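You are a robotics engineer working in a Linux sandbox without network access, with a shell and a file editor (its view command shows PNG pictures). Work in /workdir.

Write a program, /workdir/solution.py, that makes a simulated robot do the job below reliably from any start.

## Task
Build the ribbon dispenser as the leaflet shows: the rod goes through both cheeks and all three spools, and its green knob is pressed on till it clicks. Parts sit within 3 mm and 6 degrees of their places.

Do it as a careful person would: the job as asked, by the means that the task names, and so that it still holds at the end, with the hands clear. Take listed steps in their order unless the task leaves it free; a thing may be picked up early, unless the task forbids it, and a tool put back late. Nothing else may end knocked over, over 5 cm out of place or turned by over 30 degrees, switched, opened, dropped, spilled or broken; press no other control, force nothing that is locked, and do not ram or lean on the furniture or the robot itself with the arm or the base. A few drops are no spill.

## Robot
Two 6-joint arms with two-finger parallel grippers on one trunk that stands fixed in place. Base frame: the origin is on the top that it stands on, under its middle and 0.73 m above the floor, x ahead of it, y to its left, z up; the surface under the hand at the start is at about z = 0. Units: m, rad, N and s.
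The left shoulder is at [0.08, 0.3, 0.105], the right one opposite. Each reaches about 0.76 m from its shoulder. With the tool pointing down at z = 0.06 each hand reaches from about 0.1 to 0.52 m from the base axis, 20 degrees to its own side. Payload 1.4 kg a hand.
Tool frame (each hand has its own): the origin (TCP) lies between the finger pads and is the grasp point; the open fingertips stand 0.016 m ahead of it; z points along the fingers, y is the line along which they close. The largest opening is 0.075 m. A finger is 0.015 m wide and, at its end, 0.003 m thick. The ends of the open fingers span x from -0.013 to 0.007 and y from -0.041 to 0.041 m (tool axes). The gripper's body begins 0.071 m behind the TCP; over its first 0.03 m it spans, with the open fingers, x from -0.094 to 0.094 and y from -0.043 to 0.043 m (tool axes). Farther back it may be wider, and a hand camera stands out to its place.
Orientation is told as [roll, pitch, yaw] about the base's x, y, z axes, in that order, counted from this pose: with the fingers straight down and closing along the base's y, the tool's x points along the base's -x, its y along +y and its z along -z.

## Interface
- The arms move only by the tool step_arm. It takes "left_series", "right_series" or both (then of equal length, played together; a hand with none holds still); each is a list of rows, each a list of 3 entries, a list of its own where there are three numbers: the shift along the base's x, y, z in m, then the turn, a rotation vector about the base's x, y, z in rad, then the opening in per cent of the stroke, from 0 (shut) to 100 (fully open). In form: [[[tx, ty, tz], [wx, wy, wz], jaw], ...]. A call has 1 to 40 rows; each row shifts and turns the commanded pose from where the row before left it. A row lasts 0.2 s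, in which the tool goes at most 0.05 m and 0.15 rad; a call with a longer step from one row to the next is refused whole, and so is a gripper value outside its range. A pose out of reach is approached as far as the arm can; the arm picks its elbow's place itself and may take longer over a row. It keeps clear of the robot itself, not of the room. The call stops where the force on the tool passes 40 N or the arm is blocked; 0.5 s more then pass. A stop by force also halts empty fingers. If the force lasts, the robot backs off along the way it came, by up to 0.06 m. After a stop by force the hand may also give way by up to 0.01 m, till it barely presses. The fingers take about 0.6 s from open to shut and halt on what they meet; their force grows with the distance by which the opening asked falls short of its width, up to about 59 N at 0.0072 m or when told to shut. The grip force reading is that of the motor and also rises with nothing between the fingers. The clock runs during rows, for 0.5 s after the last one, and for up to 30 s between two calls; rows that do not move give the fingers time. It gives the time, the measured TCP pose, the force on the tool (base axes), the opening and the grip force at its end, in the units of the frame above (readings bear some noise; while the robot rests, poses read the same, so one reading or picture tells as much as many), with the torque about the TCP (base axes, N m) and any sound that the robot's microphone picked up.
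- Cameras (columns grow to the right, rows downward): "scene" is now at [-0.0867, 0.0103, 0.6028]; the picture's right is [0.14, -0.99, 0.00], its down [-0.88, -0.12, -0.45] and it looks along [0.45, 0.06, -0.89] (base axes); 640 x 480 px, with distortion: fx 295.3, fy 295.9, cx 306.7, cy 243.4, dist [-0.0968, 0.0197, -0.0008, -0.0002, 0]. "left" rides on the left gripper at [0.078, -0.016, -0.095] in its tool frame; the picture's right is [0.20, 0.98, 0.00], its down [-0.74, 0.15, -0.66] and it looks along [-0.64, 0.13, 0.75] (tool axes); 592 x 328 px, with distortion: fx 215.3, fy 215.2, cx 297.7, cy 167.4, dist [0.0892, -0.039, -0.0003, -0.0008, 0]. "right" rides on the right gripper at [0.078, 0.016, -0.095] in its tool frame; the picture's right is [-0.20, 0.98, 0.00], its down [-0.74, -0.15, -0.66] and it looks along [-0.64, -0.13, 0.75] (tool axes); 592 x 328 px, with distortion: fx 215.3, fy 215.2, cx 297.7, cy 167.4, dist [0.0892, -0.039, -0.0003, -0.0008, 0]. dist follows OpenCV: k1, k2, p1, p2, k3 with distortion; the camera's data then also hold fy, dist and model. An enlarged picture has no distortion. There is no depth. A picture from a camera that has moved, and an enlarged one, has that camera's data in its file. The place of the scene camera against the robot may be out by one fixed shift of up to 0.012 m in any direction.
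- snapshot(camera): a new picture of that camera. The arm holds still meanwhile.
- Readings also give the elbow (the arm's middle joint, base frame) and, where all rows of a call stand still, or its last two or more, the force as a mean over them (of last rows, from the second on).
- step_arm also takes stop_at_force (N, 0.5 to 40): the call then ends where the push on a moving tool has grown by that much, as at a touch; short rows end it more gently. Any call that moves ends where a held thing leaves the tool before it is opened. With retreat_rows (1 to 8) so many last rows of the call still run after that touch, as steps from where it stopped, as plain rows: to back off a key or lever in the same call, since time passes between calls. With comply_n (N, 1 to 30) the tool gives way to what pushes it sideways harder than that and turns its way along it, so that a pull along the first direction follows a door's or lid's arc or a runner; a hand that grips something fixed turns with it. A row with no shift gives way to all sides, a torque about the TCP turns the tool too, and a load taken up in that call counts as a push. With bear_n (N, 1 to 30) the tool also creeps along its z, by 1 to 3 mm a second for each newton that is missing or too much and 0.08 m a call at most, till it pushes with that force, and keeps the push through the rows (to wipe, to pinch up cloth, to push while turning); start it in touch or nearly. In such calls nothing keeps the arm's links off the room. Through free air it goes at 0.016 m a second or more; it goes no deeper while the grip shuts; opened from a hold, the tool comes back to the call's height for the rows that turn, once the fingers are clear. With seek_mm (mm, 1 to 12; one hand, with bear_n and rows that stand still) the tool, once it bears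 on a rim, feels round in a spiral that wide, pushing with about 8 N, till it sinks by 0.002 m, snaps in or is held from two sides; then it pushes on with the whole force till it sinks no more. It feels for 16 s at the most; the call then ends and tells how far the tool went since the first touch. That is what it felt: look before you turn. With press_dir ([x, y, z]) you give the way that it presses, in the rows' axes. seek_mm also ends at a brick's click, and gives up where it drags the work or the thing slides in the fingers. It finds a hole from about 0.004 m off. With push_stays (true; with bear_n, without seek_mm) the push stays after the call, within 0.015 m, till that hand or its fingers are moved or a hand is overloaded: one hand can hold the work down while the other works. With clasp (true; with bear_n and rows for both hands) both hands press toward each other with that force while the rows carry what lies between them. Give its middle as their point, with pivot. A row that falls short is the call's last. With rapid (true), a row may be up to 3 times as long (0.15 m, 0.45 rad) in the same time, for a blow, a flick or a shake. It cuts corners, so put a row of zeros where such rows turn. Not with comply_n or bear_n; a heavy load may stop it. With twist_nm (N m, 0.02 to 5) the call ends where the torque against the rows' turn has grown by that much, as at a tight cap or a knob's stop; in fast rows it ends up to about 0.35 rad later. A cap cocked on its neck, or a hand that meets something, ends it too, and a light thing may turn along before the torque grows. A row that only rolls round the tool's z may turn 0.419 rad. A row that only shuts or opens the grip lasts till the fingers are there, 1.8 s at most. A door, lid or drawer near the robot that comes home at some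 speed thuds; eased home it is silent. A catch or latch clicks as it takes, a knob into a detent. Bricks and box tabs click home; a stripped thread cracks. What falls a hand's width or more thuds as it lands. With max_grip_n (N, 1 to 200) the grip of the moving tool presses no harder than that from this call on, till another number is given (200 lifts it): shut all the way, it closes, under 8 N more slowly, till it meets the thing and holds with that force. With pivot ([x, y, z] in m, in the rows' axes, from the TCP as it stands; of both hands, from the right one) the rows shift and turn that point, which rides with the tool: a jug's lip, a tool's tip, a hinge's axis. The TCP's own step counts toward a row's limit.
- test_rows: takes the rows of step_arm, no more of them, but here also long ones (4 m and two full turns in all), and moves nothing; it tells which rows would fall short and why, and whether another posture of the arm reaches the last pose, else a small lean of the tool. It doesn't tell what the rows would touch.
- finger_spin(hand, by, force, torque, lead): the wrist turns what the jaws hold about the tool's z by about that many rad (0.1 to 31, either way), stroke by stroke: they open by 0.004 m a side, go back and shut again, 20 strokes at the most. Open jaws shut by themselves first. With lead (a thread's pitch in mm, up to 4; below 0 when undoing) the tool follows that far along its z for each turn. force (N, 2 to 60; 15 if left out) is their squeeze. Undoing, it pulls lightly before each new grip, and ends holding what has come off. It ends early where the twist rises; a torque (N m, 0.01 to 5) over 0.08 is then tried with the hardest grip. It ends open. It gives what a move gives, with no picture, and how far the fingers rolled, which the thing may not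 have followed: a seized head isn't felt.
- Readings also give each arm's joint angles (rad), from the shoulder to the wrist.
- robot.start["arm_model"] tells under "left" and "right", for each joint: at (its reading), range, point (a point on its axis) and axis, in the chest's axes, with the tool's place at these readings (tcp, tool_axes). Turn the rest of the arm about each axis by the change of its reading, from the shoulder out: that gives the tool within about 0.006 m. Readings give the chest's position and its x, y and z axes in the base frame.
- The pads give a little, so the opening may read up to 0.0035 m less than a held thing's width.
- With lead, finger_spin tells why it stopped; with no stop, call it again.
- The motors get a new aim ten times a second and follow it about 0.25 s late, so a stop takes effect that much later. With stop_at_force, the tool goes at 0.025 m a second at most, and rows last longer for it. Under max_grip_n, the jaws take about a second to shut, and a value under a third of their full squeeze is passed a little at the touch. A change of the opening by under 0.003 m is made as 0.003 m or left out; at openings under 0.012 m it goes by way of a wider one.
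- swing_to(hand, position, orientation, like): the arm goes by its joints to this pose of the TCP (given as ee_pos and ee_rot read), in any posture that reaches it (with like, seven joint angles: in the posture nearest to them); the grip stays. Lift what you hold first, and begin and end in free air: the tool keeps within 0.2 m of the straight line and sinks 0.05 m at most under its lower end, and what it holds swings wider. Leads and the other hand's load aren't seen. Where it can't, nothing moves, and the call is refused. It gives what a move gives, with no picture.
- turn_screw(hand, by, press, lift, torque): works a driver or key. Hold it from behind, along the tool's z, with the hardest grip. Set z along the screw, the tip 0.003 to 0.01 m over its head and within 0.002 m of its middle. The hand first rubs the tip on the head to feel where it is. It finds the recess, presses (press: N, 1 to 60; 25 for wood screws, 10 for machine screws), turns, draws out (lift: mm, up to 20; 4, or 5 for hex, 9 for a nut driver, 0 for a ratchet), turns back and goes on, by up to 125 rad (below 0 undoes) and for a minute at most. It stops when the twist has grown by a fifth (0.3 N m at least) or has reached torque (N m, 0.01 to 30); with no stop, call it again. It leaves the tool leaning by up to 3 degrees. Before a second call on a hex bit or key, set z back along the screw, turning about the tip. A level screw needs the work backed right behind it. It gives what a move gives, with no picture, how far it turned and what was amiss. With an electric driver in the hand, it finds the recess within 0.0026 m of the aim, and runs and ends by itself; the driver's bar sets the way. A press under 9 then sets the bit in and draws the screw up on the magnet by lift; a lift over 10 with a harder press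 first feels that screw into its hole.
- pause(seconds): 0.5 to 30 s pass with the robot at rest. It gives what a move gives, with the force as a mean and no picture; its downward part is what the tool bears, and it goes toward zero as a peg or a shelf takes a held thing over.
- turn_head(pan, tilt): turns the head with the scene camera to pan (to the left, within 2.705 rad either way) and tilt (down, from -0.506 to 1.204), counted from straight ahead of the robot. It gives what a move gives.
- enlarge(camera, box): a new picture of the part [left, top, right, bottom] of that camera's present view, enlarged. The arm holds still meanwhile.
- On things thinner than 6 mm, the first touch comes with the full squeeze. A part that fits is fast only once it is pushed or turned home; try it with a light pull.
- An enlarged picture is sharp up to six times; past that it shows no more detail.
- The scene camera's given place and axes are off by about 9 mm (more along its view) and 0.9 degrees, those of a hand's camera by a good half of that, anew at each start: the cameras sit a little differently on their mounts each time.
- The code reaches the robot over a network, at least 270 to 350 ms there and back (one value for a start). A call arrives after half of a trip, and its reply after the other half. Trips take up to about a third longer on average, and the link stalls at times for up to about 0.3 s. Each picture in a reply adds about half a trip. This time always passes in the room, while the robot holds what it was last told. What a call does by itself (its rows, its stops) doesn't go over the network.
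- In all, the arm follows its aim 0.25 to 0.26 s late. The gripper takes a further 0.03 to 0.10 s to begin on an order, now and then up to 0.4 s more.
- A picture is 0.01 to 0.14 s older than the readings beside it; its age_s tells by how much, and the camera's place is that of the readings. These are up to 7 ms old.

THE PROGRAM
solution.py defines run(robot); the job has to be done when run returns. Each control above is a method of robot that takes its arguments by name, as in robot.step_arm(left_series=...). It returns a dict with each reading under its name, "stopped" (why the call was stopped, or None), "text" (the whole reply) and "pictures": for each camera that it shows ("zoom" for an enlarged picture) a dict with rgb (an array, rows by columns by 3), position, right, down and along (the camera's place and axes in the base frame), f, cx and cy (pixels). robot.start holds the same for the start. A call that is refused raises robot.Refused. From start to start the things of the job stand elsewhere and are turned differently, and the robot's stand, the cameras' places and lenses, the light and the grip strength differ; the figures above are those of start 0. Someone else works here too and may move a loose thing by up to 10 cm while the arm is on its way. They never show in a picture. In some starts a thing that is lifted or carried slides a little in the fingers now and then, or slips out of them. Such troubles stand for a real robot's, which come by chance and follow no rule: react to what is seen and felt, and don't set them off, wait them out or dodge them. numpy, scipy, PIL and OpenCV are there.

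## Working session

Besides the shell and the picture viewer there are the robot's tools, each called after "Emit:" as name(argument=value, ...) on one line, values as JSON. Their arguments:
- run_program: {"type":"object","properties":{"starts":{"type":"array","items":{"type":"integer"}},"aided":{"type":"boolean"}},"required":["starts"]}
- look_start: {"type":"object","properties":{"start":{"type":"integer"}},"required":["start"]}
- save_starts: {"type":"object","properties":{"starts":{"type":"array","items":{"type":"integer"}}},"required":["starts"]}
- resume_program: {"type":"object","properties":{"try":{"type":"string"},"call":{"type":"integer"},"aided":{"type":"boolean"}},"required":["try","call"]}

Start 0 reads:
t: 0.0
left_ee_pos: [0.3979, 0.2964, 0.1116]
left_ee_rot: [-0.003, 0.012, 0.0]
left_ft_force: [-0.3, -0.2, -0.6]
left_moment: [0.0, -0.01, -0.02]
left_finger_gap: 0.0751
left_grasp_force: 0.1
left_joint angles: [0.007, 0.442, 0.0, 1.34, 1.374, 1.567, 0.007]
left_elbow: [0.1929, 0.2989, 0.3439]
right_ee_pos: [0.3964, -0.2967, 0.1216]
right_ee_rot: [0.003, 0.026, -0.004]
right_ft_force: [-0.3, -0.3, 0.2]
right_moment: [-0.03, 0.02, 0.03]
right_finger_gap: 0.0751
right_grasp_force: 0.1
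right_joint angles: [0.007, 0.452, 0.0, 1.288, 1.429, 1.567, 0.009]
right_elbow: [0.1948, -0.299, 0.343]
chest position: [-0.0001, 0.0001, 0.1051]
chest axes: [[1.0, 0.0, 0.0], [0.0, 1.0, 0.0], [0.0, 0.0, 1.0]]
head pan, tilt: [0.138, 1.105]
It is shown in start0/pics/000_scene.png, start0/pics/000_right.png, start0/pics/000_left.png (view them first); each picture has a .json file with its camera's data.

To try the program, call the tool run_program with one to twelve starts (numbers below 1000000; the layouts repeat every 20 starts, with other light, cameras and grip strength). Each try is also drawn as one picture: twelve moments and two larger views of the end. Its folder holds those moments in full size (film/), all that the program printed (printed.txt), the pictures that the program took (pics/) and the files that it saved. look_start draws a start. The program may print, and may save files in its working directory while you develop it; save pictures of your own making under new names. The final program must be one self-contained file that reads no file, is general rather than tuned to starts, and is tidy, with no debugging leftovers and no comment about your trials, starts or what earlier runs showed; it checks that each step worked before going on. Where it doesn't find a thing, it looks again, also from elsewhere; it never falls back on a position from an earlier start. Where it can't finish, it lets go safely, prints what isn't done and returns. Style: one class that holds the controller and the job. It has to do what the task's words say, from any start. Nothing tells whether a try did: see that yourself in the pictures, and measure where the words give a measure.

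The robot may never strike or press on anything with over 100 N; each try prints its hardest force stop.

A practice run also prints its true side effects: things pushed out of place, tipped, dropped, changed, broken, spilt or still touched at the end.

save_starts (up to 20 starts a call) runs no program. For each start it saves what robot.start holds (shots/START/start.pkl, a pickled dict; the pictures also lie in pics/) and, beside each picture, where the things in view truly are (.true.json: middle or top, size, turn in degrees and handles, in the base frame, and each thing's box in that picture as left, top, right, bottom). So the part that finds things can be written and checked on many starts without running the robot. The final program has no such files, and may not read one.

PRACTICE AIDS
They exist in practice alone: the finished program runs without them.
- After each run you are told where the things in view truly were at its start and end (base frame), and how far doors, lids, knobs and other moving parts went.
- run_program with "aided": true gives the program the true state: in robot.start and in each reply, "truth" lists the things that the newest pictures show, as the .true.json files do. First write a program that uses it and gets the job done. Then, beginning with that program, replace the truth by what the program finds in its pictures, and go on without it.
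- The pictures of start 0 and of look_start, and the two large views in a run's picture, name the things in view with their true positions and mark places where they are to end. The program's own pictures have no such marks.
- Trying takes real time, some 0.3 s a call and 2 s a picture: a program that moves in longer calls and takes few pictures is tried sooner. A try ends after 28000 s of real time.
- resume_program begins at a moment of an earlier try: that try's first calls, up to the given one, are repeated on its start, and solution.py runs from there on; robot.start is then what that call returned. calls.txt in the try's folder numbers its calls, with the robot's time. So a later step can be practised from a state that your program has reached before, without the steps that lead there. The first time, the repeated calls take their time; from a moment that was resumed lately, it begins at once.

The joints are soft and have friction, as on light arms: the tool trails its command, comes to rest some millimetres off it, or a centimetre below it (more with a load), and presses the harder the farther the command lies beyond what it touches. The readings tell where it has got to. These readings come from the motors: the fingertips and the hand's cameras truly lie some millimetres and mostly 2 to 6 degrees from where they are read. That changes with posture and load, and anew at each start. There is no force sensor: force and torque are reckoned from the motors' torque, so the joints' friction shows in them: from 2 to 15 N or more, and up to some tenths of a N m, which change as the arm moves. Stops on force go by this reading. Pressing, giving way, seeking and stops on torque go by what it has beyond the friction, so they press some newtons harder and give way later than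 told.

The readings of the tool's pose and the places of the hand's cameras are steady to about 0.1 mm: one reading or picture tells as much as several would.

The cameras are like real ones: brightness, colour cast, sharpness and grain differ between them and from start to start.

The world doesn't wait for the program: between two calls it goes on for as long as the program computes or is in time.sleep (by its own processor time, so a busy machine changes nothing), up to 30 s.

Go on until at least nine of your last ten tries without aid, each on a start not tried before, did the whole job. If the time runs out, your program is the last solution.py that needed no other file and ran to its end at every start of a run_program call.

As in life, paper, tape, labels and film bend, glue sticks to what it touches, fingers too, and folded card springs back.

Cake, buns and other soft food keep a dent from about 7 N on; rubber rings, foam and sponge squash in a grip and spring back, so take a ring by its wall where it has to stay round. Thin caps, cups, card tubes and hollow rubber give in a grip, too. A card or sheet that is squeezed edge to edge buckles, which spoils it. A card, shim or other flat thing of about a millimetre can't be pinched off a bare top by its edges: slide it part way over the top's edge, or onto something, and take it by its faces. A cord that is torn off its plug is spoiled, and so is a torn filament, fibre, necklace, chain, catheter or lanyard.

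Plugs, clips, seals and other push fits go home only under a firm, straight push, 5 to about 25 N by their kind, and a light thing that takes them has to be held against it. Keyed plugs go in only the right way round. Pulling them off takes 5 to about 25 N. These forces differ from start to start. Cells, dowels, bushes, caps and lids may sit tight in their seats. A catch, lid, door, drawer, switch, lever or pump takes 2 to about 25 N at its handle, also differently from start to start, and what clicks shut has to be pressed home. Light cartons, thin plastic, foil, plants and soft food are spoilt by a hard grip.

```bash
cd /workdir; ls -laR . | head -50; for f in start0/pics/*.json; do echo $f; cat $f; echo; done; nproc; free -g; python3 -c "import numpy, scipy, cv2, PIL; print(numpy.__version__, scipy.__version__, cv2.__version__, PIL.__version__)"
```

```text
.:
total 16
drwxr-xr-x  4 agent agent 4096 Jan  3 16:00 .
drwxr-xr-x 22 root  root  4096 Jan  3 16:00 ..
drwxr-xr-x  2 agent agent 4096 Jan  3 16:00 pics
drwxr-xr-x  3 agent agent 4096 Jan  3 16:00 start0

./pics:
total 8
drwxr-xr-x 2 agent agent 4096 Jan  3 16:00 .
drwxr-xr-x 4 agent agent 4096 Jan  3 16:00 ..

./start0:
total 12
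drwxr-xr-x 3 agent agent 4096 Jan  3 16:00 .
drwxr-xr-x 4 agent agent 4096 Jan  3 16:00 ..
drwxr-xr-x 2 agent agent 4096 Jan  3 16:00 pics

./start0/pics:
total 1008
drwxr-xr-x 2 agent agent   4096 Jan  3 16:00 .
drwxr-xr-x 3 agent agent   4096 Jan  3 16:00 ..
-rw-r--r-- 1 agent agent    278 Jan  1  1970 000_left.json
-rw-r--r-- 1 agent agent 252609 Jan  1  1970 000_left.png
-rw-r--r-- 1 agent agent    276 Jan  1  1970 000_right.json
-rw-r--r-- 1 agent agent 249173 Jan  1  1970 000_right.png
-rw-r--r-- 1 agent agent    277 Jan  1  1970 000_scene.json
-rw-r--r-- 1 agent agent 504197 Jan  1  1970 000_scene.png
start0/pics/000_left.json
{"position": [0.3209, 0.2801, 0.2069], "right": [-0.2021, 0.9793, -0.0016], "down": [0.7478, 0.1554, 0.6456], "along": [0.6324, 0.1293, -0.7637], "f": 215.3, "cx": 297.7, "cy": 167.4, "fy": 215.2, "dist": [0.0892, -0.039, -0.0003, -0.0008, 0], "model": "radial", "age_s": 0.039}
start0/pics/000_right.json
{"position": [0.319, -0.281, 0.2197], "right": [0.2059, 0.9785, -0.0023], "down": [0.7562, -0.1576, 0.635], "along": [0.6211, -0.1325, -0.7725], "f": 215.3, "cx": 297.7, "cy": 167.4, "fy": 215.2, "dist": [0.0892, -0.039, -0.0003, -0.0008, 0], "model": "radial", "age_s": 0.03}
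start0/pics/000_scene.json
{"position": [-0.0867, 0.0103, 0.6028], "right": [0.138, -0.9904, 0.0], "down": [-0.8844, -0.1232, -0.4501], "along": [0.4458, 0.0621, -0.893], "f": 295.3, "cx": 306.7, "cy": 243.4, "fy": 295.9, "dist": [-0.0968, 0.0197, -0.0008, -0.0002, 0], "model": "radial", "age_s": 0.035}
2
               total        used        free      shared  buff/cache   available
Mem:               3           0           3           0           0           3
Swap:              0           0           0
2.3.5 1.16.1 4.12.0 12.3.0
```

View /workdir/start0/pics/000_scene.png

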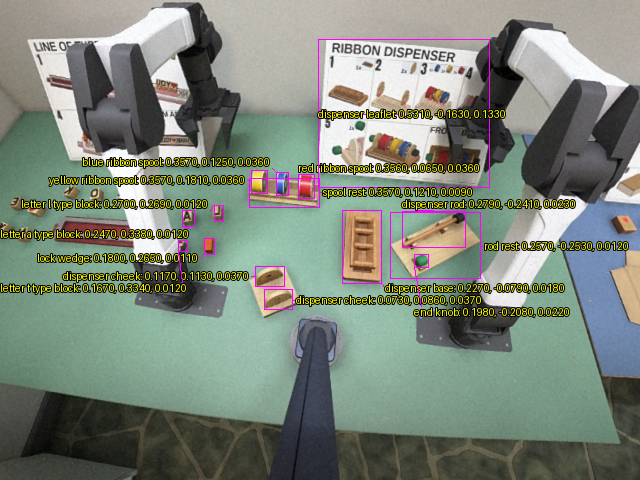

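View /workdir/start0/pics/000_right.png

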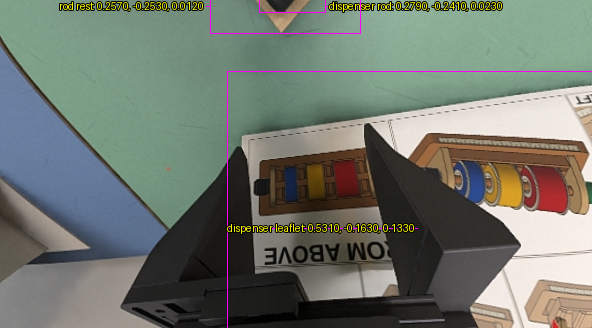

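View /workdir/start0/pics/000_left.png

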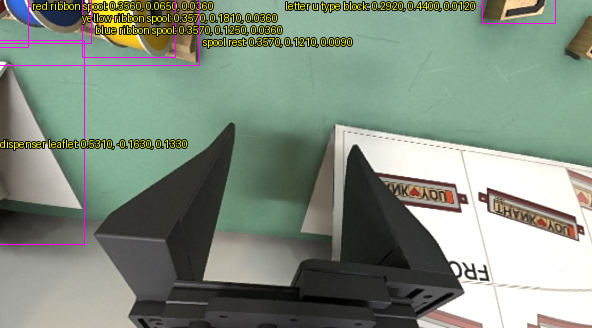

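Emit:
save_starts(starts=[0,1,2,3,4,5,6,7,8,9,10,11,12,13,14,15,16,17,18,19])

```text
shots/0: start.pkl, pics/000_scene.true.json, pics/000_right.true.json, pics/000_left.true.json
shots/1: start.pkl, pics/000_scene.true.json, pics/000_right.true.json, pics/000_left.true.json
shots/2: start.pkl, pics/000_scene.true.json, pics/000_right.true.json, pics/000_left.true.json
shots/3: start.pkl, pics/000_scene.true.json, pics/000_right.true.json, pics/000_left.true.json
shots/4: start.pkl, pics/000_scene.true.json, pics/000_right.true.json, pics/000_left.true.json
shots/5: start.pkl, pics/000_scene.true.json, pics/000_right.true.json, pics/000_left.true.json
shots/6: start.pkl, pics/000_scene.true.json, pics/000_right.true.json, pics/000_left.true.json
shots/7: start.pkl, pics/000_scene.true.json, pics/000_right.true.json, pics/000_left.true.json
shots/8: start.pkl, pics/000_scene.true.json, pics/000_right.true.json, pics/000_left.true.json
shots/9: start.pkl, pics/000_scene.true.json, pics/000_right.true.json, pics/000_left.true.json
shots/10: start.pkl, pics/000_scene.true.json, pics/000_right.true.json, pics/000_left.true.json
shots/11: start.pkl, pics/000_scene.true.json, pics/000_right.true.json, pics/000_left.true.json
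shots/12: start.pkl, pics/000_scene.true.json, pics/000_right.true.json, pics/000_left.true.json
shots/13: start.pkl, pics/000_scene.true.json, pics/000_right.true.json, pics/000_left.true.json
shots/14: start.pkl, pics/000_scene.true.json, pics/000_right.true.json, pics/000_left.true.json
shots/15: start.pkl, pics/000_scene.true.json, pics/000_right.true.json, pics/000_left.true.json
shots/16: start.pkl, pics/000_scene.true.json, pics/000_right.true.json, pics/000_left.true.json
shots/17: start.pkl, pics/000_scene.true.json, pics/000_right.true.json, pics/000_left.true.json
shots/18: start.pkl, pics/000_scene.true.json, pics/000_right.true.json, pics/000_left.true.json
shots/19: start.pkl, pics/000_scene.true.json, pics/000_right.true.json, pics/000_left.true.json
```

```bash
cd /workdir; ls shots/0 shots/0/pics; cat shots/0/pics/000_scene.true.json; echo; python3 -c "
import pickle
d=pickle.load(open('shots/0/start.pkl','rb'))
for k,v in d.items():
    if k=='pictures':
        for c,p in v.items(): print(c,{a:(b if a!='rgb' else b.shape) for a,b in p.items()})
    else: print(k,':',v)
"
```

```text
shots/0:
pics
start.pkl

shots/0/pics:
000_left.json
000_left.png
000_left.true.json
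000_right.json
000_right.png
000_right.true.json
000_scene.json
000_scene.png
000_scene.true.json
{"time_s": 0.0, "things": [{"name": "dispenser base", "centre": [0.227, -0.079, 0.018], "size": [0.17, 0.08, 0.035], "yaw": 2.0, "tilt": 0, "foot_top_z": [0.0, 0.035], "box": [342, 210, 381, 283]}, {"name": "red ribbon spool", "centre": [0.356, 0.065, 0.036], "size": [0.054, 0.054, 0.03], "yaw": 90.0, "tilt": 90, "foot_top_z": [0.009, 0.063], "box": [298, 174, 314, 198]}, {"name": "yellow ribbon spool", "centre": [0.357, 0.181, 0.036], "size": [0.054, 0.054, 0.024], "yaw": 90.0, "tilt": 90, "foot_top_z": [0.009, 0.063], "box": [251, 170, 267, 193]}, {"name": "blue ribbon spool", "centre": [0.357, 0.125, 0.036], "size": [0.054, 0.054, 0.018], "yaw": 90.0, "tilt": 90, "foot_top_z": [0.009, 0.063], "box": [276, 172, 288, 195]}, {"name": "dispenser cheek", "centre": [0.073, 0.086, 0.037], "size": [0.008, 0.06, 0.064], "yaw": 31.0, "tilt": 0, "foot_top_z": [0.005, 0.069], "box": [264, 289, 292, 309]}, {"name": "dispenser cheek", "centre": [0.117, 0.113, 0.037], "size": [0.008, 0.06, 0.064], "yaw": 31.0, "tilt": 0, "foot_top_z": [0.005, 0.069], "box": [255, 266, 284, 286]}, {"name": "dispenser rod", "centre": [0.279, -0.241, 0.023], "size": [0.024, 0.024, 0.174], "yaw": -53.0, "tilt": 90, "foot_top_z": [0.011, 0.035], "box": [402, 211, 465, 247]}, {"name": "end knob", "centre": [0.198, -0.208, 0.022], "size": [0.024, 0.024, 0.022], "yaw": 130.0, "tilt": 90, "foot_top_z": [0.01, 0.034], "box": [414, 254, 428, 267]}, {"name": "letter l type block", "centre": [0.27, 0.269, 0.012], "size": [0.018, 0.03, 0.023], "yaw": -75.0, "tilt": 0, "foot_top_z": [0.0, 0.023], "box": [214, 205, 223, 221]}, {"name": "letter a type block", "centre": [0.247, 0.338, 0.012], "size": [0.023, 0.03, 0.023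], "yaw": -71.0, "tilt": 0, "foot_top_z": [0.0, 0.023], "box": [182, 210, 194, 226]}, {"name": "dispenser leaflet", "centre": [0.531, -0.163, 0.133], "size": [0.42, 0.193, 0.265], "yaw": -88.0, "tilt": 0, "foot_top_z": [0.0, 0.265], "box": [318, 39, 489, 187]}, {"name": "rod rest", "centre": [0.257, -0.253, 0.012], "size": [0.2, 0.09, 0.024], "yaw": -56.0, "tilt": 0, "foot_top_z": [0.0, 0.024], "box": [390, 212, 480, 278]}, {"name": "letter u type block", "centre": [0.292, 0.44, 0.012], "size": [0.02, 0.03, 0.023], "yaw": -157.0, "tilt": 0, "foot_top_z": [0.0, 0.023]}, {"name": "spool rest", "centre": [0.357, 0.121, 0.009], "size": [0.17, 0.07, 0.018], "yaw": -90.0, "tilt": 0, "foot_top_z": [0.0, 0.018], "box": [249, 178, 319, 207]}, {"name": "lock wedge", "centre": [0.18, 0.265, 0.011], "size": [0.016, 0.03, 0.022], "yaw": -77.0, "tilt": 0, "foot_top_z": [0.0, 0.023], "box": [204, 238, 214, 254]}, {"name": "letter t type block", "centre": [0.167, 0.334, 0.012], "size": [0.02, 0.03, 0.023], "yaw": -96.0, "tilt": 0, "foot_top_z": [0.0, 0.023], "box": [178, 240, 187, 251]}]}
stopped : None
text : t: 0.0
left_ee_pos: [0.3979, 0.2964, 0.1116]
left_ee_rot: [-0.003, 0.012, 0.0]
left_ft_force: [-0.3, -0.2, -0.6]
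left_moment: [0.0, -0.01, -0.02]
left_finger_gap: 0.0751
left_grasp_force: 0.1
left_joint angles: [0.007, 0.442, 0.0, 1.34, 1.374, 1.567, 0.007]
left_elbow: [0.1929, 0.2989, 0.3439]
right_ee_pos: [0.3964, -0.2967, 0.1216]
right_ee_rot: [0.003, 0.026, -0.004]
right_ft_force: [-0.3, -0.3, 0.2]
right_moment: [-0.03, 0.02, 0.03]
right_finger_gap: 0.0751
right_grasp_force: 0.1
right_joint angles: [0.007, 0.452, 0.0, 1.288, 1.429, 1.567, 0.009]
right_elbow: [0.1948, -0.299, 0.343]
chest position: [-0.0001, 0.0001, 0.1051]
chest axes: [[1.0, 0.0, 0.0], [0.0, 1.0, 0.0], [0.0, 0.0, 1.0]]
head pan, tilt: [0.138, 1.105]
t : 0.0
left_ee_pos : [0.3979, 0.2964, 0.1116]
left_ee_rot : [-0.003, 0.012, 0.0]
left_ft_force : [-0.3, -0.2, -0.6]
left_moment : [0.0, -0.01, -0.02]
left_finger_gap : 0.0751
left_grasp_force : 0.1
left_joint angles : [0.007, 0.442, 0.0, 1.34, 1.374, 1.567, 0.007]
left_elbow : [0.1929, 0.2989, 0.3439]
right_ee_pos : [0.3964, -0.2967, 0.1216]
right_ee_rot : [0.003, 0.026, -0.004]
right_ft_force : [-0.3, -0.3, 0.2]
right_moment : [-0.03, 0.02, 0.03]
right_finger_gap : 0.0751
right_grasp_force : 0.1
right_joint angles : [0.007, 0.452, 0.0, 1.288, 1.429, 1.567, 0.009]
right_elbow : [0.1948, -0.299, 0.343]
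chest position : [-0.0001, 0.0001, 0.1051]
chest axes : [[1.0, 0.0, 0.0], [0.0, 1.0, 0.0], [0.0, 0.0, 1.0]]
head pan, tilt : [0.138, 1.105]
scene {'position': array([-0.0867,  0.0103,  0.6028]), 'right': array([ 0.138 , -0.9904,  0.    ]), 'down': array([-0.8844, -0.1232, -0.4501]), 'along': array([ 0.4458,  0.0621, -0.893 ]), 'f': 295.3, 'cx': 306.7, 'cy': 243.4, 'fy': 295.9, 'dist': array([-0.0968,  0.0197, -0.0008, -0.0002,  0.    ]), 'model': 'radial', 'age_s': 0.035, 'rgb': (480, 640, 3)}
right {'position': array([ 0.319 , -0.281 ,  0.2197]), 'right': array([ 0.2059,  0.9785, -0.0023]), 'down': array([ 0.7562, -0.1576,  0.635 ]), 'along': array([ 0.6211, -0.1325, -0.7725]), 'f': 215.3, 'cx': 297.7, 'cy': 167.4, 'fy': 215.2, 'dist': array([ 0.0892, -0.039 , -0.0003, -0.0008,  0.    ]), 'model': 'radial', 'age_s': 0.03, 'rgb': (328, 592, 3)}
left {'position': array([0.3209, 0.2801, 0.2069]), 'right': array([-0.2021,  0.9793, -0.0016]), 'down': array([0.7478, 0.1554, 0.6456]), 'along': array([ 0.6324,  0.1293, -0.7637]), 'f': 215.3, 'cx': 297.7, 'cy': 167.4, 'fy': 215.2, 'dist': array([ 0.0892, -0.039 , -0.0003, -0.0008,  0.    ]), 'model': 'radial', 'age_s': 0.039, 'rgb': (328, 592, 3)}
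arm_model : {'left': {'at': [0.0075, 0.44104, 0.0, 1.33971, 1.37323, 1.56661, 0.00681], 'range': [[-2.58309, 3.01942], [-1.53589, 2.05949], [0.0, 0.0], [0.03491, 3.05433], [-1.53589, 1.53589], [0.03491, 3.10669], [-2.05949, 2.05949]], 'point': [[0.06, 0.3, -0.0409], [0.08, 0.2998, 0.0], [0.08, 0.2998, 0.0], [0.1927, 0.299, 0.2388], [0.4448, 0.2971, 0.2464], [0.4834, 0.2968, 0.1719], [0.4435, 0.297, 0.1371]], 'axis': [[0.0, 0.0, -1.0], [0.0076, 1.0, 0.0], [0.0, 0.0, 0.0], [0.0076, 1.0, 0.0], [0.0076, 1.0, 0.0], [0.9999, -0.0076, -0.0124], [0.0124, 0.0041, 0.9999]], 'slides': [False, False, False, False, False, False, False], 'tcp': [0.3978, 0.2964, 0.0066], 'tool_axes': [[-0.9999, 0.0007, 0.0124], [0.0007, 1.0, -0.0041], [-0.0124, -0.0041, -0.9999]]}, 'right': {'at': [0.00663, 0.45152, 0.0, 1.28788, 1.4289, 1.56696, 0.00942], 'range': [[-2.58309, 3.01942], [-1.53589, 2.05949], [0.0, 0.0], [0.03491, 3.05433], [-1.53589, 1.53589], [0.03491, 3.10669], [-2.05949, 2.05949]], 'point': [[0.06, -0.3, -0.0409], [0.08, -0.2998, 0.0], [0.08, -0.2998, 0.0], [0.1952, -0.2991, 0.2376], [0.4468, -0.2974, 0.2556], [0.4843, -0.2972, 0.1806], [0.4439, -0.2973, 0.1463]], 'axis': [[0.0, 0.0, 1.0], [-0.0067, 1.0, 0.0], [0.0, 0.0, 0.0], [-0.0067, 1.0, 0.0], [-0.0067, 1.0, 0.0], [-0.9996, -0.0067, 0.0266], [-0.0267, 0.0037, -0.9996]], 'slides': [False, False, False, False, False, False, False], 'tcp': [0.3964, -0.2967, 0.0166], 'tool_axes': [[-0.9996, 0.0027, 0.0267], [0.0028, 1.0, 0.0036], [-0.0267, 0.0037, -0.9996]]}}
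```

```bash
cd /workdir; mkdir -p my; python3 -c "
import cv2, numpy as np
for k in range(5):
    ims=[cv2.imread(f'shots/{i}/pics/000_scene.png') for i in range(4*k,4*k+4)]
    print([im.shape for im in ims])
    for j,im in enumerate(ims): cv2.putText(im,str(4*k+j),(5,470),0,1,(0,0,255),2)
    cv2.imwrite(f'my/m{k}.png',np.vstack([np.hstack(ims[:2]),np.hstack(ims[2:])]))
"
```

```text
[(480, 640, 3), (480, 640, 3), (480, 640, 3), (480, 640, 3)]
[(480, 640, 3), (480, 640, 3), (480, 640, 3), (480, 640, 3)]
[(480, 640, 3), (480, 640, 3), (480, 640, 3), (480, 640, 3)]
[(480, 640, 3), (480, 640, 3), (480, 640, 3), (480, 640, 3)]
[(480, 640, 3), (480, 640, 3), (480, 640, 3), (480, 640, 3)]
```

View /workdir/my/m0.png

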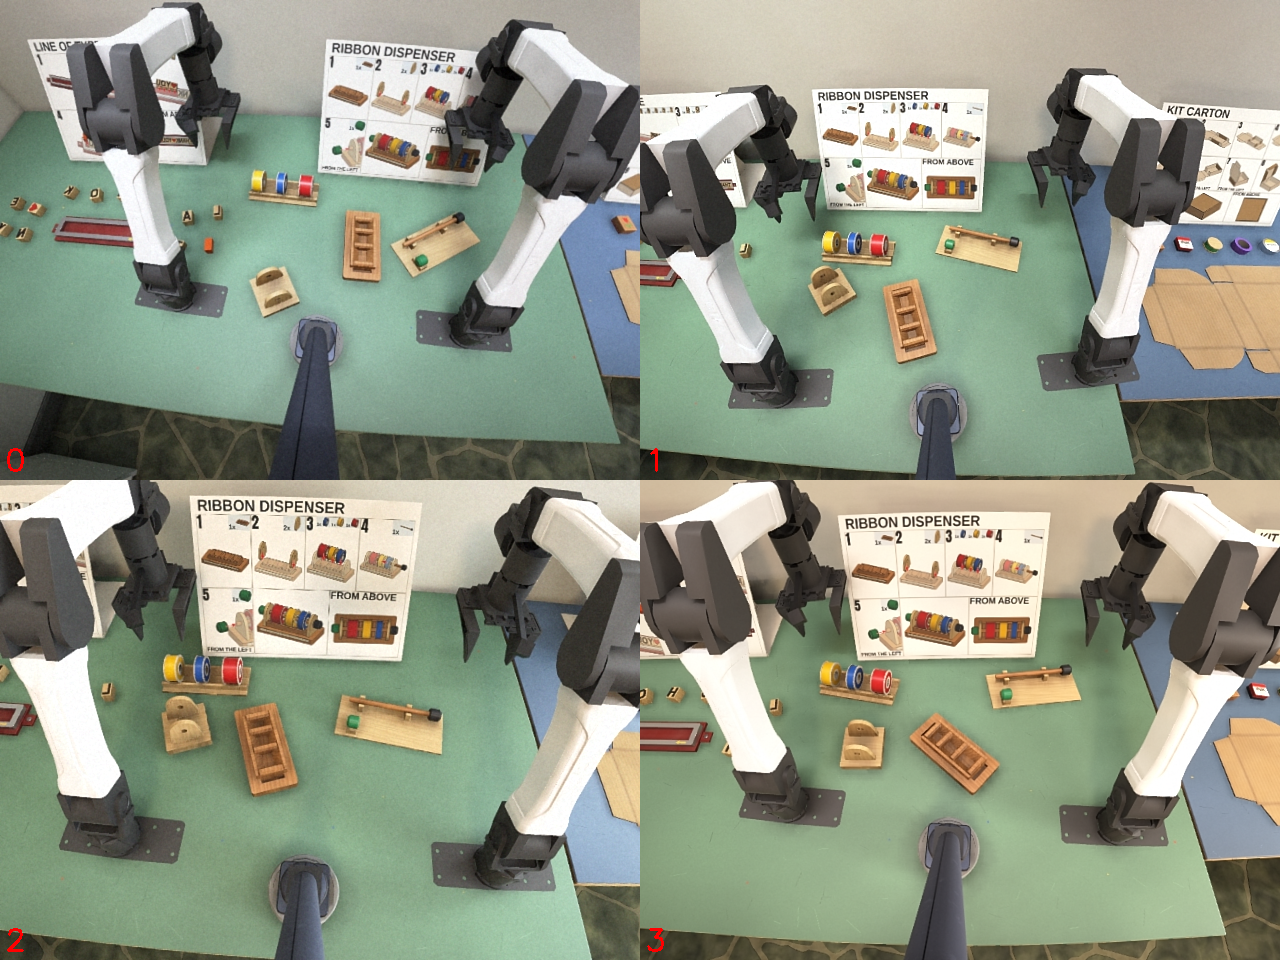

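View /workdir/my/m1.png

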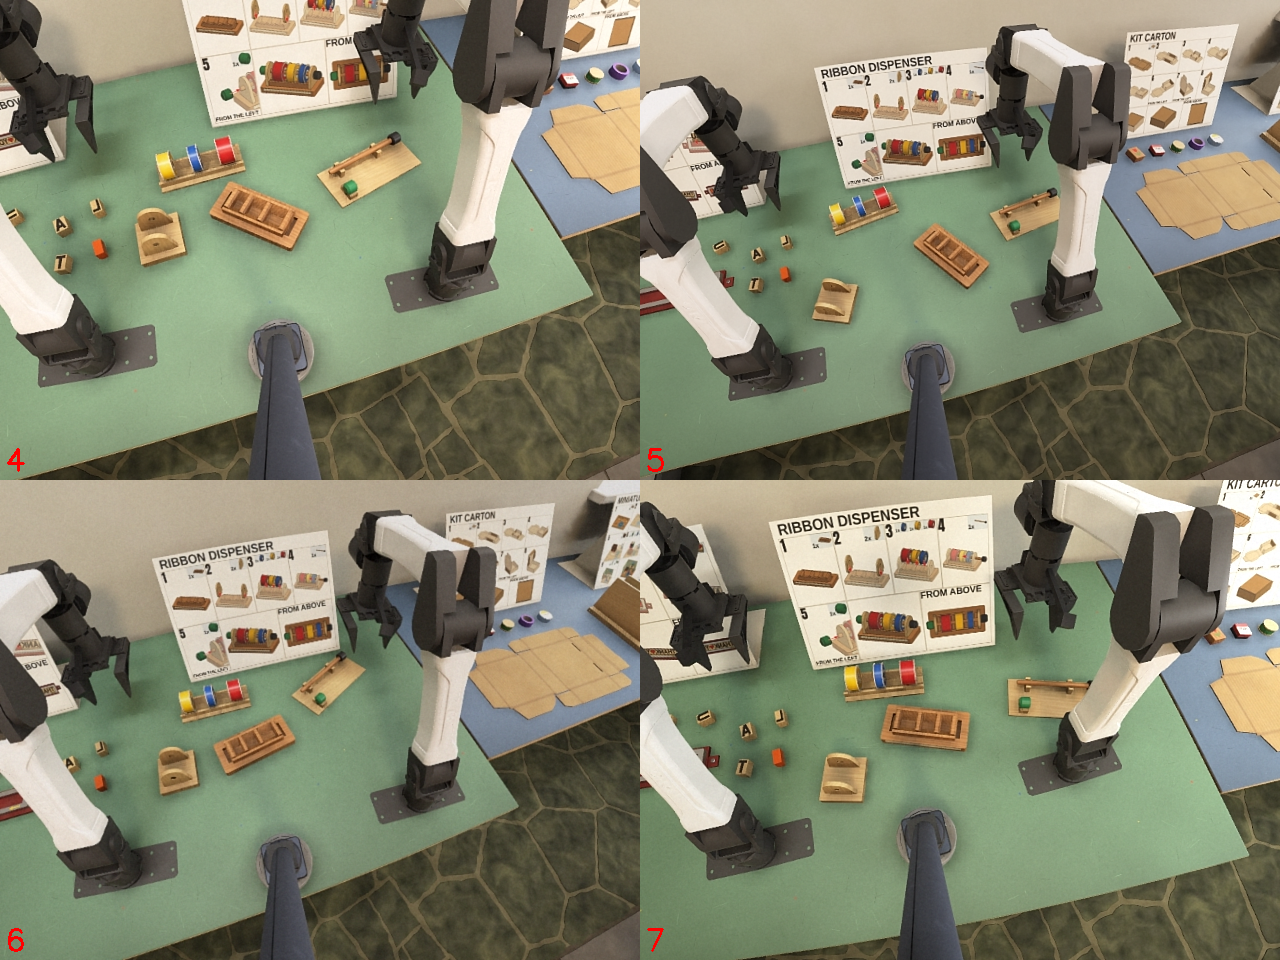

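```bash
cd /workdir; python3 -c "
import json,pickle
for i in range(20):
    T={}
    d=pickle.load(open(f'shots/{i}/start.pkl','rb'))
    print('---',i, d['left_ee_pos'], d['right_ee_pos'], d['pictures']['scene']['position'], d['text'].split('\n')[-1], d['arm_model']['left']['point'][0], d['arm_model']['right']['point'][0], d['text'].split('\n')[-3])
    for t in json.load(open(f'shots/{i}/pics/000_scene.true.json'))['things']:
        if any(w in t['name'] for w in ['dispenser','spool','rod','knob']):
            print('  ',t['name'][-18:],t['centre'],t['size'] if i<3 else '',t['yaw'])
" | head -130
```

```text
--- 0 [0.3979, 0.2964, 0.1116] [0.3964, -0.2967, 0.1216] [-0.0867  0.0103  0.6028] head pan, tilt: [0.138, 1.105] [0.06, 0.3, -0.0409] [0.06, -0.3, -0.0409] chest position: [-0.0001, 0.0001, 0.1051]
   dispenser base [0.227, -0.079, 0.018] [0.17, 0.08, 0.035] 2.0
   red ribbon spool [0.356, 0.065, 0.036] [0.054, 0.054, 0.03] 90.0
   ellow ribbon spool [0.357, 0.181, 0.036] [0.054, 0.054, 0.024] 90.0
   blue ribbon spool [0.357, 0.125, 0.036] [0.054, 0.054, 0.018] 90.0
   dispenser cheek [0.073, 0.086, 0.037] [0.008, 0.06, 0.064] 31.0
   dispenser cheek [0.117, 0.113, 0.037] [0.008, 0.06, 0.064] 31.0
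   dispenser rod [0.279, -0.241, 0.023] [0.024, 0.024, 0.174] -53.0
   end knob [0.198, -0.208, 0.022] [0.024, 0.024, 0.022] 130.0
   dispenser leaflet [0.531, -0.163, 0.133] [0.42, 0.193, 0.265] -88.0
   rod rest [0.257, -0.253, 0.012] [0.2, 0.09, 0.024] -56.0
   spool rest [0.357, 0.121, 0.009] [0.17, 0.07, 0.018] -90.0
--- 1 [0.3961, 0.2968, 0.1167] [0.3968, -0.2964, 0.1213] [-0.0722 -0.0063  0.6162] head pan, tilt: [-0.072, 0.939] [0.06, 0.3, -0.0409] [0.06, -0.3, -0.0409] chest position: [0.0, 0.0, 0.105]
   dispenser base [0.187, 0.053, 0.018] [0.17, 0.08, 0.035] -168.0
   red ribbon spool [0.363, 0.119, 0.036] [0.054, 0.054, 0.03] 82.0
   ellow ribbon spool [0.38, 0.234, 0.036] [0.054, 0.054, 0.024] 82.0
   blue ribbon spool [0.372, 0.179, 0.036] [0.054, 0.054, 0.018] 82.0
   dispenser cheek [0.241, 0.211, 0.037] [0.008, 0.06, 0.064] 33.0
   dispenser cheek [0.284, 0.239, 0.037] [0.008, 0.06, 0.064] 33.0
   dispenser rod [0.385, -0.131, 0.023] [0.024, 0.024, 0.174] -106.0
   end knob [0.364, -0.046, 0.022] [0.024, 0.024, 0.022] 77.0
   spool rest [0.371, 0.175, 0.009] [0.17, 0.07, 0.018] -98.0
   rod rest [0.363, -0.12, 0.012] [0.2, 0.09, 0.024] -110.0
   dispenser leaflet [0.593, 0.059, 0.133] [0.42, 0.193, 0.265] -95.0
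--- 2 [0.3968, 0.2966, 0.1161] [0.3957, -0.2968, 0.1214] [-0.0788  0.0059  0.6094] head pan, tilt: [0.073, 1.019] [0.06, 0.3, -0.0409] [0.06, -0.3, -0.0409] chest position: [0.0, -0.0, 0.105]
   dispenser base [0.239, 0.089, 0.018] [0.17, 0.08, 0.035] 20.0
   red ribbon spool [0.387, 0.17, 0.036] [0.054, 0.054, 0.03] 92.0
   ellow ribbon spool [0.383, 0.286, 0.036] [0.054, 0.054, 0.024] 92.0
   blue ribbon spool [0.385, 0.23, 0.036] [0.054, 0.054, 0.018] 92.0
   dispenser cheek [0.242, 0.229, 0.037] [0.008, 0.06, 0.064] 22.0
   dispenser cheek [0.29, 0.249, 0.037] [0.008, 0.06, 0.064] 22.0
   dispenser rod [0.338, -0.146, 0.023] [0.024, 0.024, 0.174] -94.0
   end knob [0.299, -0.067, 0.022] [0.024, 0.024, 0.022] 89.0
   spool rest [0.385, 0.226, 0.009] [0.17, 0.07, 0.018] -88.0
   rod rest [0.314, -0.14, 0.012] [0.2, 0.09, 0.024] -98.0
   dispenser leaflet [0.556, 0.045, 0.133] [0.42, 0.193, 0.265] -86.0
--- 3 [0.3958, 0.2964, 0.117] [0.397, -0.2963, 0.1218] [-0.0825  0.0054  0.606 ] head pan, tilt: [0.068, 1.063] [0.06, 0.3, -0.0409] [0.06, -0.3, -0.0409] chest position: [-0.0001, 0.0001, 0.1049]
   dispenser base [0.186, 0.002, 0.018]  51.0
   red ribbon spool [0.328, 0.166, 0.036]  83.0
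   ellow ribbon spool [0.342, 0.281, 0.036]  83.0
   blue ribbon spool [0.335, 0.225, 0.036]  83.0
   dispenser cheek [0.157, 0.181, 0.037]  4.0
   dispenser cheek [0.209, 0.185, 0.037]  4.0
   dispenser rod [0.383, -0.165, 0.023]  -76.0
   end knob [0.322, -0.102, 0.022]  107.0
   spool rest [0.335, 0.221, 0.009]  -97.0
   rod rest [0.358, -0.167, 0.012]  -79.0
   dispenser leaflet [0.524, 0.041, 0.133]  -85.0
--- 4 [0.396, 0.2965, 0.1163] [0.3957, -0.2967, 0.1218] [-0.09   -0.0153  0.6009] head pan, tilt: [-0.216, 1.129] [0.06, 0.3, -0.0409] [0.06, -0.3, -0.0409] chest position: [0.0, -0.0001, 0.1048]
   dispenser base [0.257, -0.007, 0.018]  53.0
   red ribbon spool [0.4, 0.036, 0.036]  96.0
   ellow ribbon spool [0.388, 0.151, 0.036]  96.0
   blue ribbon spool [0.394, 0.095, 0.036]  96.0
   dispenser cheek [0.222, 0.176, 0.037]  6.0
   dispenser cheek [0.273, 0.181, 0.037]  6.0
   dispenser rod [0.344, -0.237, 0.023]  -66.0
   end knob [0.273, -0.185, 0.022]  117.0
   rod rest [0.319, -0.242, 0.012]  -70.0
   spool rest [0.394, 0.091, 0.009]  -84.0
--- 5 [0.3965, 0.2969, 0.1168] [0.3975, -0.2963, 0.1212] [-0.0808 -0.0183  0.6092] head pan, tilt: [-0.227, 1.021] [0.06, 0.3, -0.0409] [0.06, -0.3, -0.0409] chest position: [-0.0, -0.0, 0.1048]
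   dispenser base [0.238, -0.103, 0.018]  35.0
   red ribbon spool [0.425, 0.031, 0.036]  102.0
   ellow ribbon spool [0.401, 0.145, 0.036]  102.0
   blue ribbon spool [0.412, 0.09, 0.036]  102.0
   dispenser cheek [0.158, 0.177, 0.037]  -19.0
   dispenser cheek [0.207, 0.161, 0.037]  -19.0
   dispenser rod [0.333, -0.335, 0.023]  -76.0
   end knob [0.271, -0.272, 0.022]  107.0
   rod rest [0.308, -0.337, 0.012]  -79.0
   spool rest [0.413, 0.086, 0.009]  -78.0
--- 6 [0.3967, 0.2962, 0.1165] [0.3963, -0.2961, 0.1217] [-0.0803 -0.0205  0.61  ] head pan, tilt: [-0.251, 1.011] [0.06, 0.3, -0.0409] [0.06, -0.3, -0.0409] chest position: [-0.0, 0.0001, 0.1049]
   dispenser base [0.266, 0.013, 0.018]  106.0
   red ribbon spool [0.411, 0.036, 0.036]  93.0
   ellow ribbon spool [0.405, 0.151, 0.036]  93.0
   blue ribbon spool [0.408, 0.096, 0.036]  93.0
   dispenser cheek [0.211, 0.186, 0.037]  4.0
   dispenser cheek [0.263, 0.19, 0.037]  4.0
   dispenser rod [0.426, -0.195, 0.023]  -52.0
   end knob [0.345, -0.163, 0.022]  131.0
   rod rest [0.404, -0.207, 0.012]  -56.0
   spool rest [0.408, 0.092, 0.009]  -87.0
   dispenser leaflet [0.601, -0.056, 0.133]  -87.0
--- 7 [0.3963, 0.2967, 0.1248] [0.3038, -0.2981, 0.1251] [-0.0877 -0.0195  0.6035] head pan, tilt: [-0.264, 1.094] [0.06, 0.3, -0.0409] [0.06, -0.3, -0.0409] chest position: [-0.0, 0.0001, 0.1049]
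   dispenser base [0.212, -0.048, 0.018]  -112.0
   red ribbon spool [0.334, -0.041, 0.036]  81.0
   ellow ribbon spool [0.351, 0.074, 0.036]  81.0
   blue ribbon spool [0.343, 0.018, 0.036]  81.0
   dispenser cheek [0.122, 0.134, 0.037]  -15.0
   dispenser cheek [0.172, 0.12, 0.037]  -15.0
   dispenser rod [0.23, -0.34, 0.023]  -105.0
   end knob [0.207, -0.255, 0.022]  78.0
   rod rest [0.207, -0.329, 0.012]  -109.0
--- 8 [0.3958, 0.2965, 0.1173] [0.3977, -0.2964, 0.1215] [-0.0881  0.0024  0.6011] head pan, tilt: [0.033, 1.126] [0.06, 0.3, -0.0409] [0.06, -0.3, -0.0409] chest position: [0.0, -0.0001, 0.1051]
   dispenser base [0.192, -0.125, 0.018]  -30.0
   red ribbon spool [0.342, 0.111, 0.036]  98.0
   ellow ribbon spool [0.325, 0.226, 0.036]  98.0
   blue ribbon spool [0.333, 0.17, 0.036]  98.0
   dispenser cheek [0.121, 0.074, 0.037]  23.0
   dispenser cheek [0.169, 0.094, 0.037]  23.0
   dispenser rod [0.4, -0.203, 0.023]  -74.0
   end knob [0.337, -0.143, 0.022]  109.0
   rod rest [0.375, -0.206, 0.012]  -78.0
   spool rest [0.334, 0.166, 0.009]  -82.0
--- 9 [0.3966, 0.2963, 0.1168] [0.3968, -0.2969, 0.1213] [-0.0812  0.0022  0.607 ] head pan, tilt: [0.028, 1.049] [0.06, 0.3, -0.0409] [0.06, -0.3, -0.0409] chest position: [0.0001, -0.0003, 0.105]
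   dispenser base [0.188, -0.015, 0.018]  134.0
   red ribbon spool [0.399, 0.101, 0.036]  90.0
   ellow ribbon spool [0.4, 0.217, 0.036]  90.0
   blue ribbon spool [0.399, 0.161, 0.036]  90.0
   dispenser cheek [0.19, 0.142, 0.037]  17.0
   dispenser cheek [0.24, 0.157, 0.037]  17.0
   dispenser rod [0.434, -0.122, 0.023]  -69.0
   end knob [0.366, -0.066, 0.022]  113.0
   spool rest [0.399, 0.157, 0.009]  -90.0
   rod rest [0.409, -0.126, 0.012]  -73.0
   dispenser leaflet [0.59, 0.067, 0.133]  -82.0
--- 10 [0.3938, 0.2968, 0.1161] [0.3983, -0.2968, 0.1207] [-0.0695  0.0107  0.6198] head pan, tilt: [0.117, 0.899] [0.06, 0.3, -0.0409] [0.06, -0.3, -0.0409] chest position: [-0.0001, -0.0001, 0.105]
   dispenser base [0.185, -0.059, 0.018]  41.0
   red ribbon spool [0.402, 0.218, 0.036]  86.0
   ellow ribbon spool [0.411, 0.334, 0.036]  86.0
   blue ribbon spool [0.407, 0.278, 0.036]  86.0
   dispenser cheek [0.253, 0.166, 0.037]  -33.0
   dispenser cheek [0.296, 0.137, 0.037]  -33.0
   dispenser rod [0.419, -0.204, 0.023]  -93.0
   end knob [0.379, -0.126, 0.022]  90.0
   spool rest [0.406, 0.274, 0.009]  -94.0
   rod rest [0.395, -0.198, 0.012]  -97.0
--- 11 [0.3958, 0.2965, 0.1171] [0.3962, -0.2969, 0.1215] [-0.0964  0.0182  0.5969] head pan, tilt: [0.279, 1.187] [0.06, 0.3, -0.0409] [0.06, -0.3, -0.0409] chest position: [0.0001, -0.0, 0.105]
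   dispenser base [0.108, 0.113, 0.018]  4.0
   red ribbon spool [0.386, 0.244, 0.036]  87.0
   ellow ribbon spool [0.391, 0.36, 0.036]  87.0
```

```bash
cd /workdir; python3 -c "
import cv2, numpy as np
ims=[cv2.imread(f'shots/{i}/pics/000_scene.png') for i in range(8,20)]
for j,im in enumerate(ims): cv2.putText(im,str(8+j),(5,430),0,1,(0,0,255),2)
ims=[cv2.resize(im[:440],None,fx=.78,fy=.78,interpolation=cv2.INTER_AREA) for im in ims]
cv2.imwrite('my/m.png',np.vstack([np.hstack(ims[3*k:3*k+3]) for k in range(4)]))
import json,pickle
for i in range(20):
    T={}
    for c in ['left','right','scene']:
      for t in json.load(open(f'shots/{i}/pics/000_{c}.true.json'))['things']:
        T[t['name']]=t
    s=''
    for n in ['dispenser base','spool rest','dispenser cheek','rod rest','dispenser leaflet']:
        if n in T: s+=' %s(%.3f %.3f %4d)'%(n[-5:],T[n]['centre'][0],T[n]['centre'][1],T[n]['yaw'])
    print(i,s)
"
```

```text
0   base(0.227 -0.079    2)  rest(0.357 0.121  -90) cheek(0.117 0.113   31)  rest(0.257 -0.253  -56) aflet(0.531 -0.163  -88)
1   base(0.187 0.053 -168)  rest(0.371 0.175  -98) cheek(0.284 0.239   33)  rest(0.363 -0.120 -110) aflet(0.593 0.059  -95)
2   base(0.239 0.089   20)  rest(0.385 0.226  -88) cheek(0.290 0.249   22)  rest(0.314 -0.140  -98) aflet(0.556 0.045  -86)
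3   base(0.186 0.002   51)  rest(0.335 0.221  -97) cheek(0.209 0.185    4)  rest(0.358 -0.167  -79) aflet(0.524 0.041  -85)
4   base(0.257 -0.007   53)  rest(0.394 0.091  -84) cheek(0.273 0.181    6)  rest(0.319 -0.242  -70)
5   base(0.238 -0.103   35)  rest(0.413 0.086  -78) cheek(0.207 0.161  -19)  rest(0.308 -0.337  -79)
6   base(0.266 0.013  106)  rest(0.408 0.092  -87) cheek(0.263 0.190    4)  rest(0.404 -0.207  -56) aflet(0.601 -0.056  -87)
7   base(0.212 -0.048 -112) cheek(0.172 0.120  -15)  rest(0.207 -0.329 -109)
8   base(0.192 -0.125  -30)  rest(0.334 0.166  -82) cheek(0.169 0.094   23)  rest(0.375 -0.206  -78)
9   base(0.188 -0.015  134)  rest(0.399 0.157  -90) cheek(0.240 0.157   17)  rest(0.409 -0.126  -73) aflet(0.590 0.067  -82)
10   base(0.185 -0.059   41)  rest(0.406 0.274  -94) cheek(0.296 0.137  -33)  rest(0.395 -0.198  -97)
11   base(0.108 0.113    4)  rest(0.388 0.300  -93) cheek(0.287 0.275  -26)  rest(0.404 -0.058  -72) aflet(0.584 0.121  -88)
12   base(0.254 0.055   64)  rest(0.399 0.232  -94) cheek(0.308 0.239   26)  rest(0.294 -0.193 -101) aflet(0.588 0.099  -99)
13   base(0.158 0.051  136) cheek(0.331 0.108    5)  rest(0.371 -0.364 -106)
14   base(0.133 -0.030  105)  rest(0.338 0.165  -98) cheek(0.179 0.177  -29)  rest(0.259 -0.302  -76) aflet(0.546 -0.081  -91)
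15   base(0.216 -0.050 -116)  rest(0.403 0.105  -95) cheek(0.183 0.169  -25)  rest(0.370 -0.129 -100) aflet(0.550 -0.064  -94)
16   base(0.251 0.034   92)  rest(0.412 0.120  -77) cheek(0.287 0.209   18)  rest(0.421 -0.113  -83) aflet(0.608 -0.071  -83)
17   base(0.194 -0.047  149)  rest(0.416 0.145  -96) cheek(0.220 0.200   23)  rest(0.299 -0.316  -81) aflet(0.585 -0.135  -98)
18   base(0.266 0.023   -3)  rest(0.361 0.222 -102) cheek(0.223 0.210  -33)  rest(0.236 -0.184  -72) aflet(0.491 -0.100  -95)
19   base(0.235 -0.037   85)  rest(0.400 0.152 -104) cheek(0.296 0.225    9)  rest(0.388 -0.193  -98)
```

View /workdir/my/m.png

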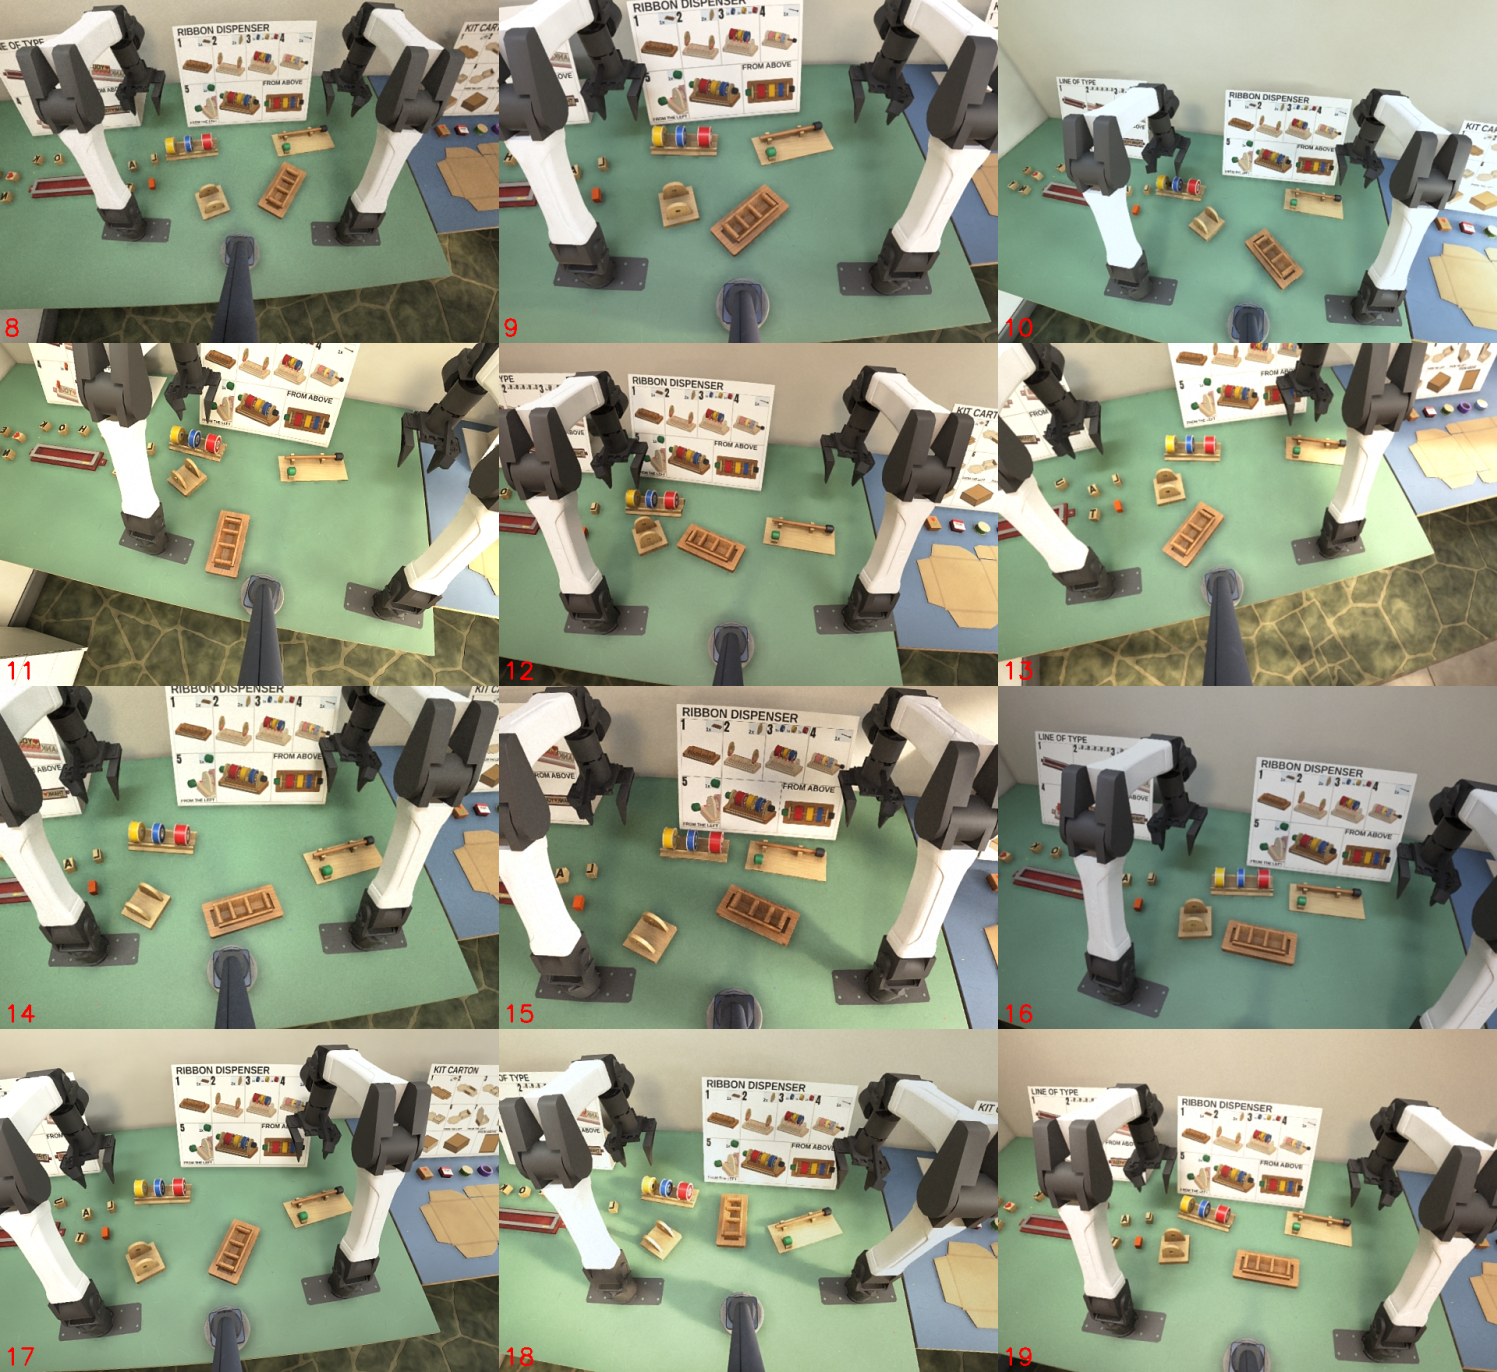

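```bash
cd /workdir; cat > solution.py <<'EOF'
import numpy as np, cv2, pickle
def proj(p, X):
    d=np.asarray(X)-p['position']; R=np.array([p['right'],p['down'],p['along']])
    uv,_=cv2.projectPoints((R@d).reshape(1,1,3),np.zeros(3),np.zeros(3),np.array([[p['f'],0,p['cx']],[0,p.get('fy',p['f']),p['cy']],[0,0,1]]),np.array(p.get('dist',np.zeros(5)),float))
    return uv.ravel()
def run(robot):
    s=robot.start
    print([t['name'] for t in s['truth']] if isinstance(s['truth'],list) else s['truth'])
    p=s['pictures']['scene']
    for box in ([190,10,320,108],[300,15,430,113],[190,95,320,193],[300,95,430,193]):
        r=robot.enlarge(camera='scene',box=box)
    print(r['text']); print({k:(v if k!='rgb' else v.shape) for k,v in r['pictures']['zoom'].items()})
    for t in s['truth']:
        if t['name'] in ('dispenser base','spool rest','rod rest','dispenser cheek'):
            u,v=proj(p,t['centre'])
            w=64 if t['name']!='dispenser cheek' else 48
            r=robot.enlarge(camera='scene',box=[int(u-w),int(v-w*.75),int(u+w),int(v+w*.75)])
    print(r['t'])
EOF
```

```text
(no output)
```

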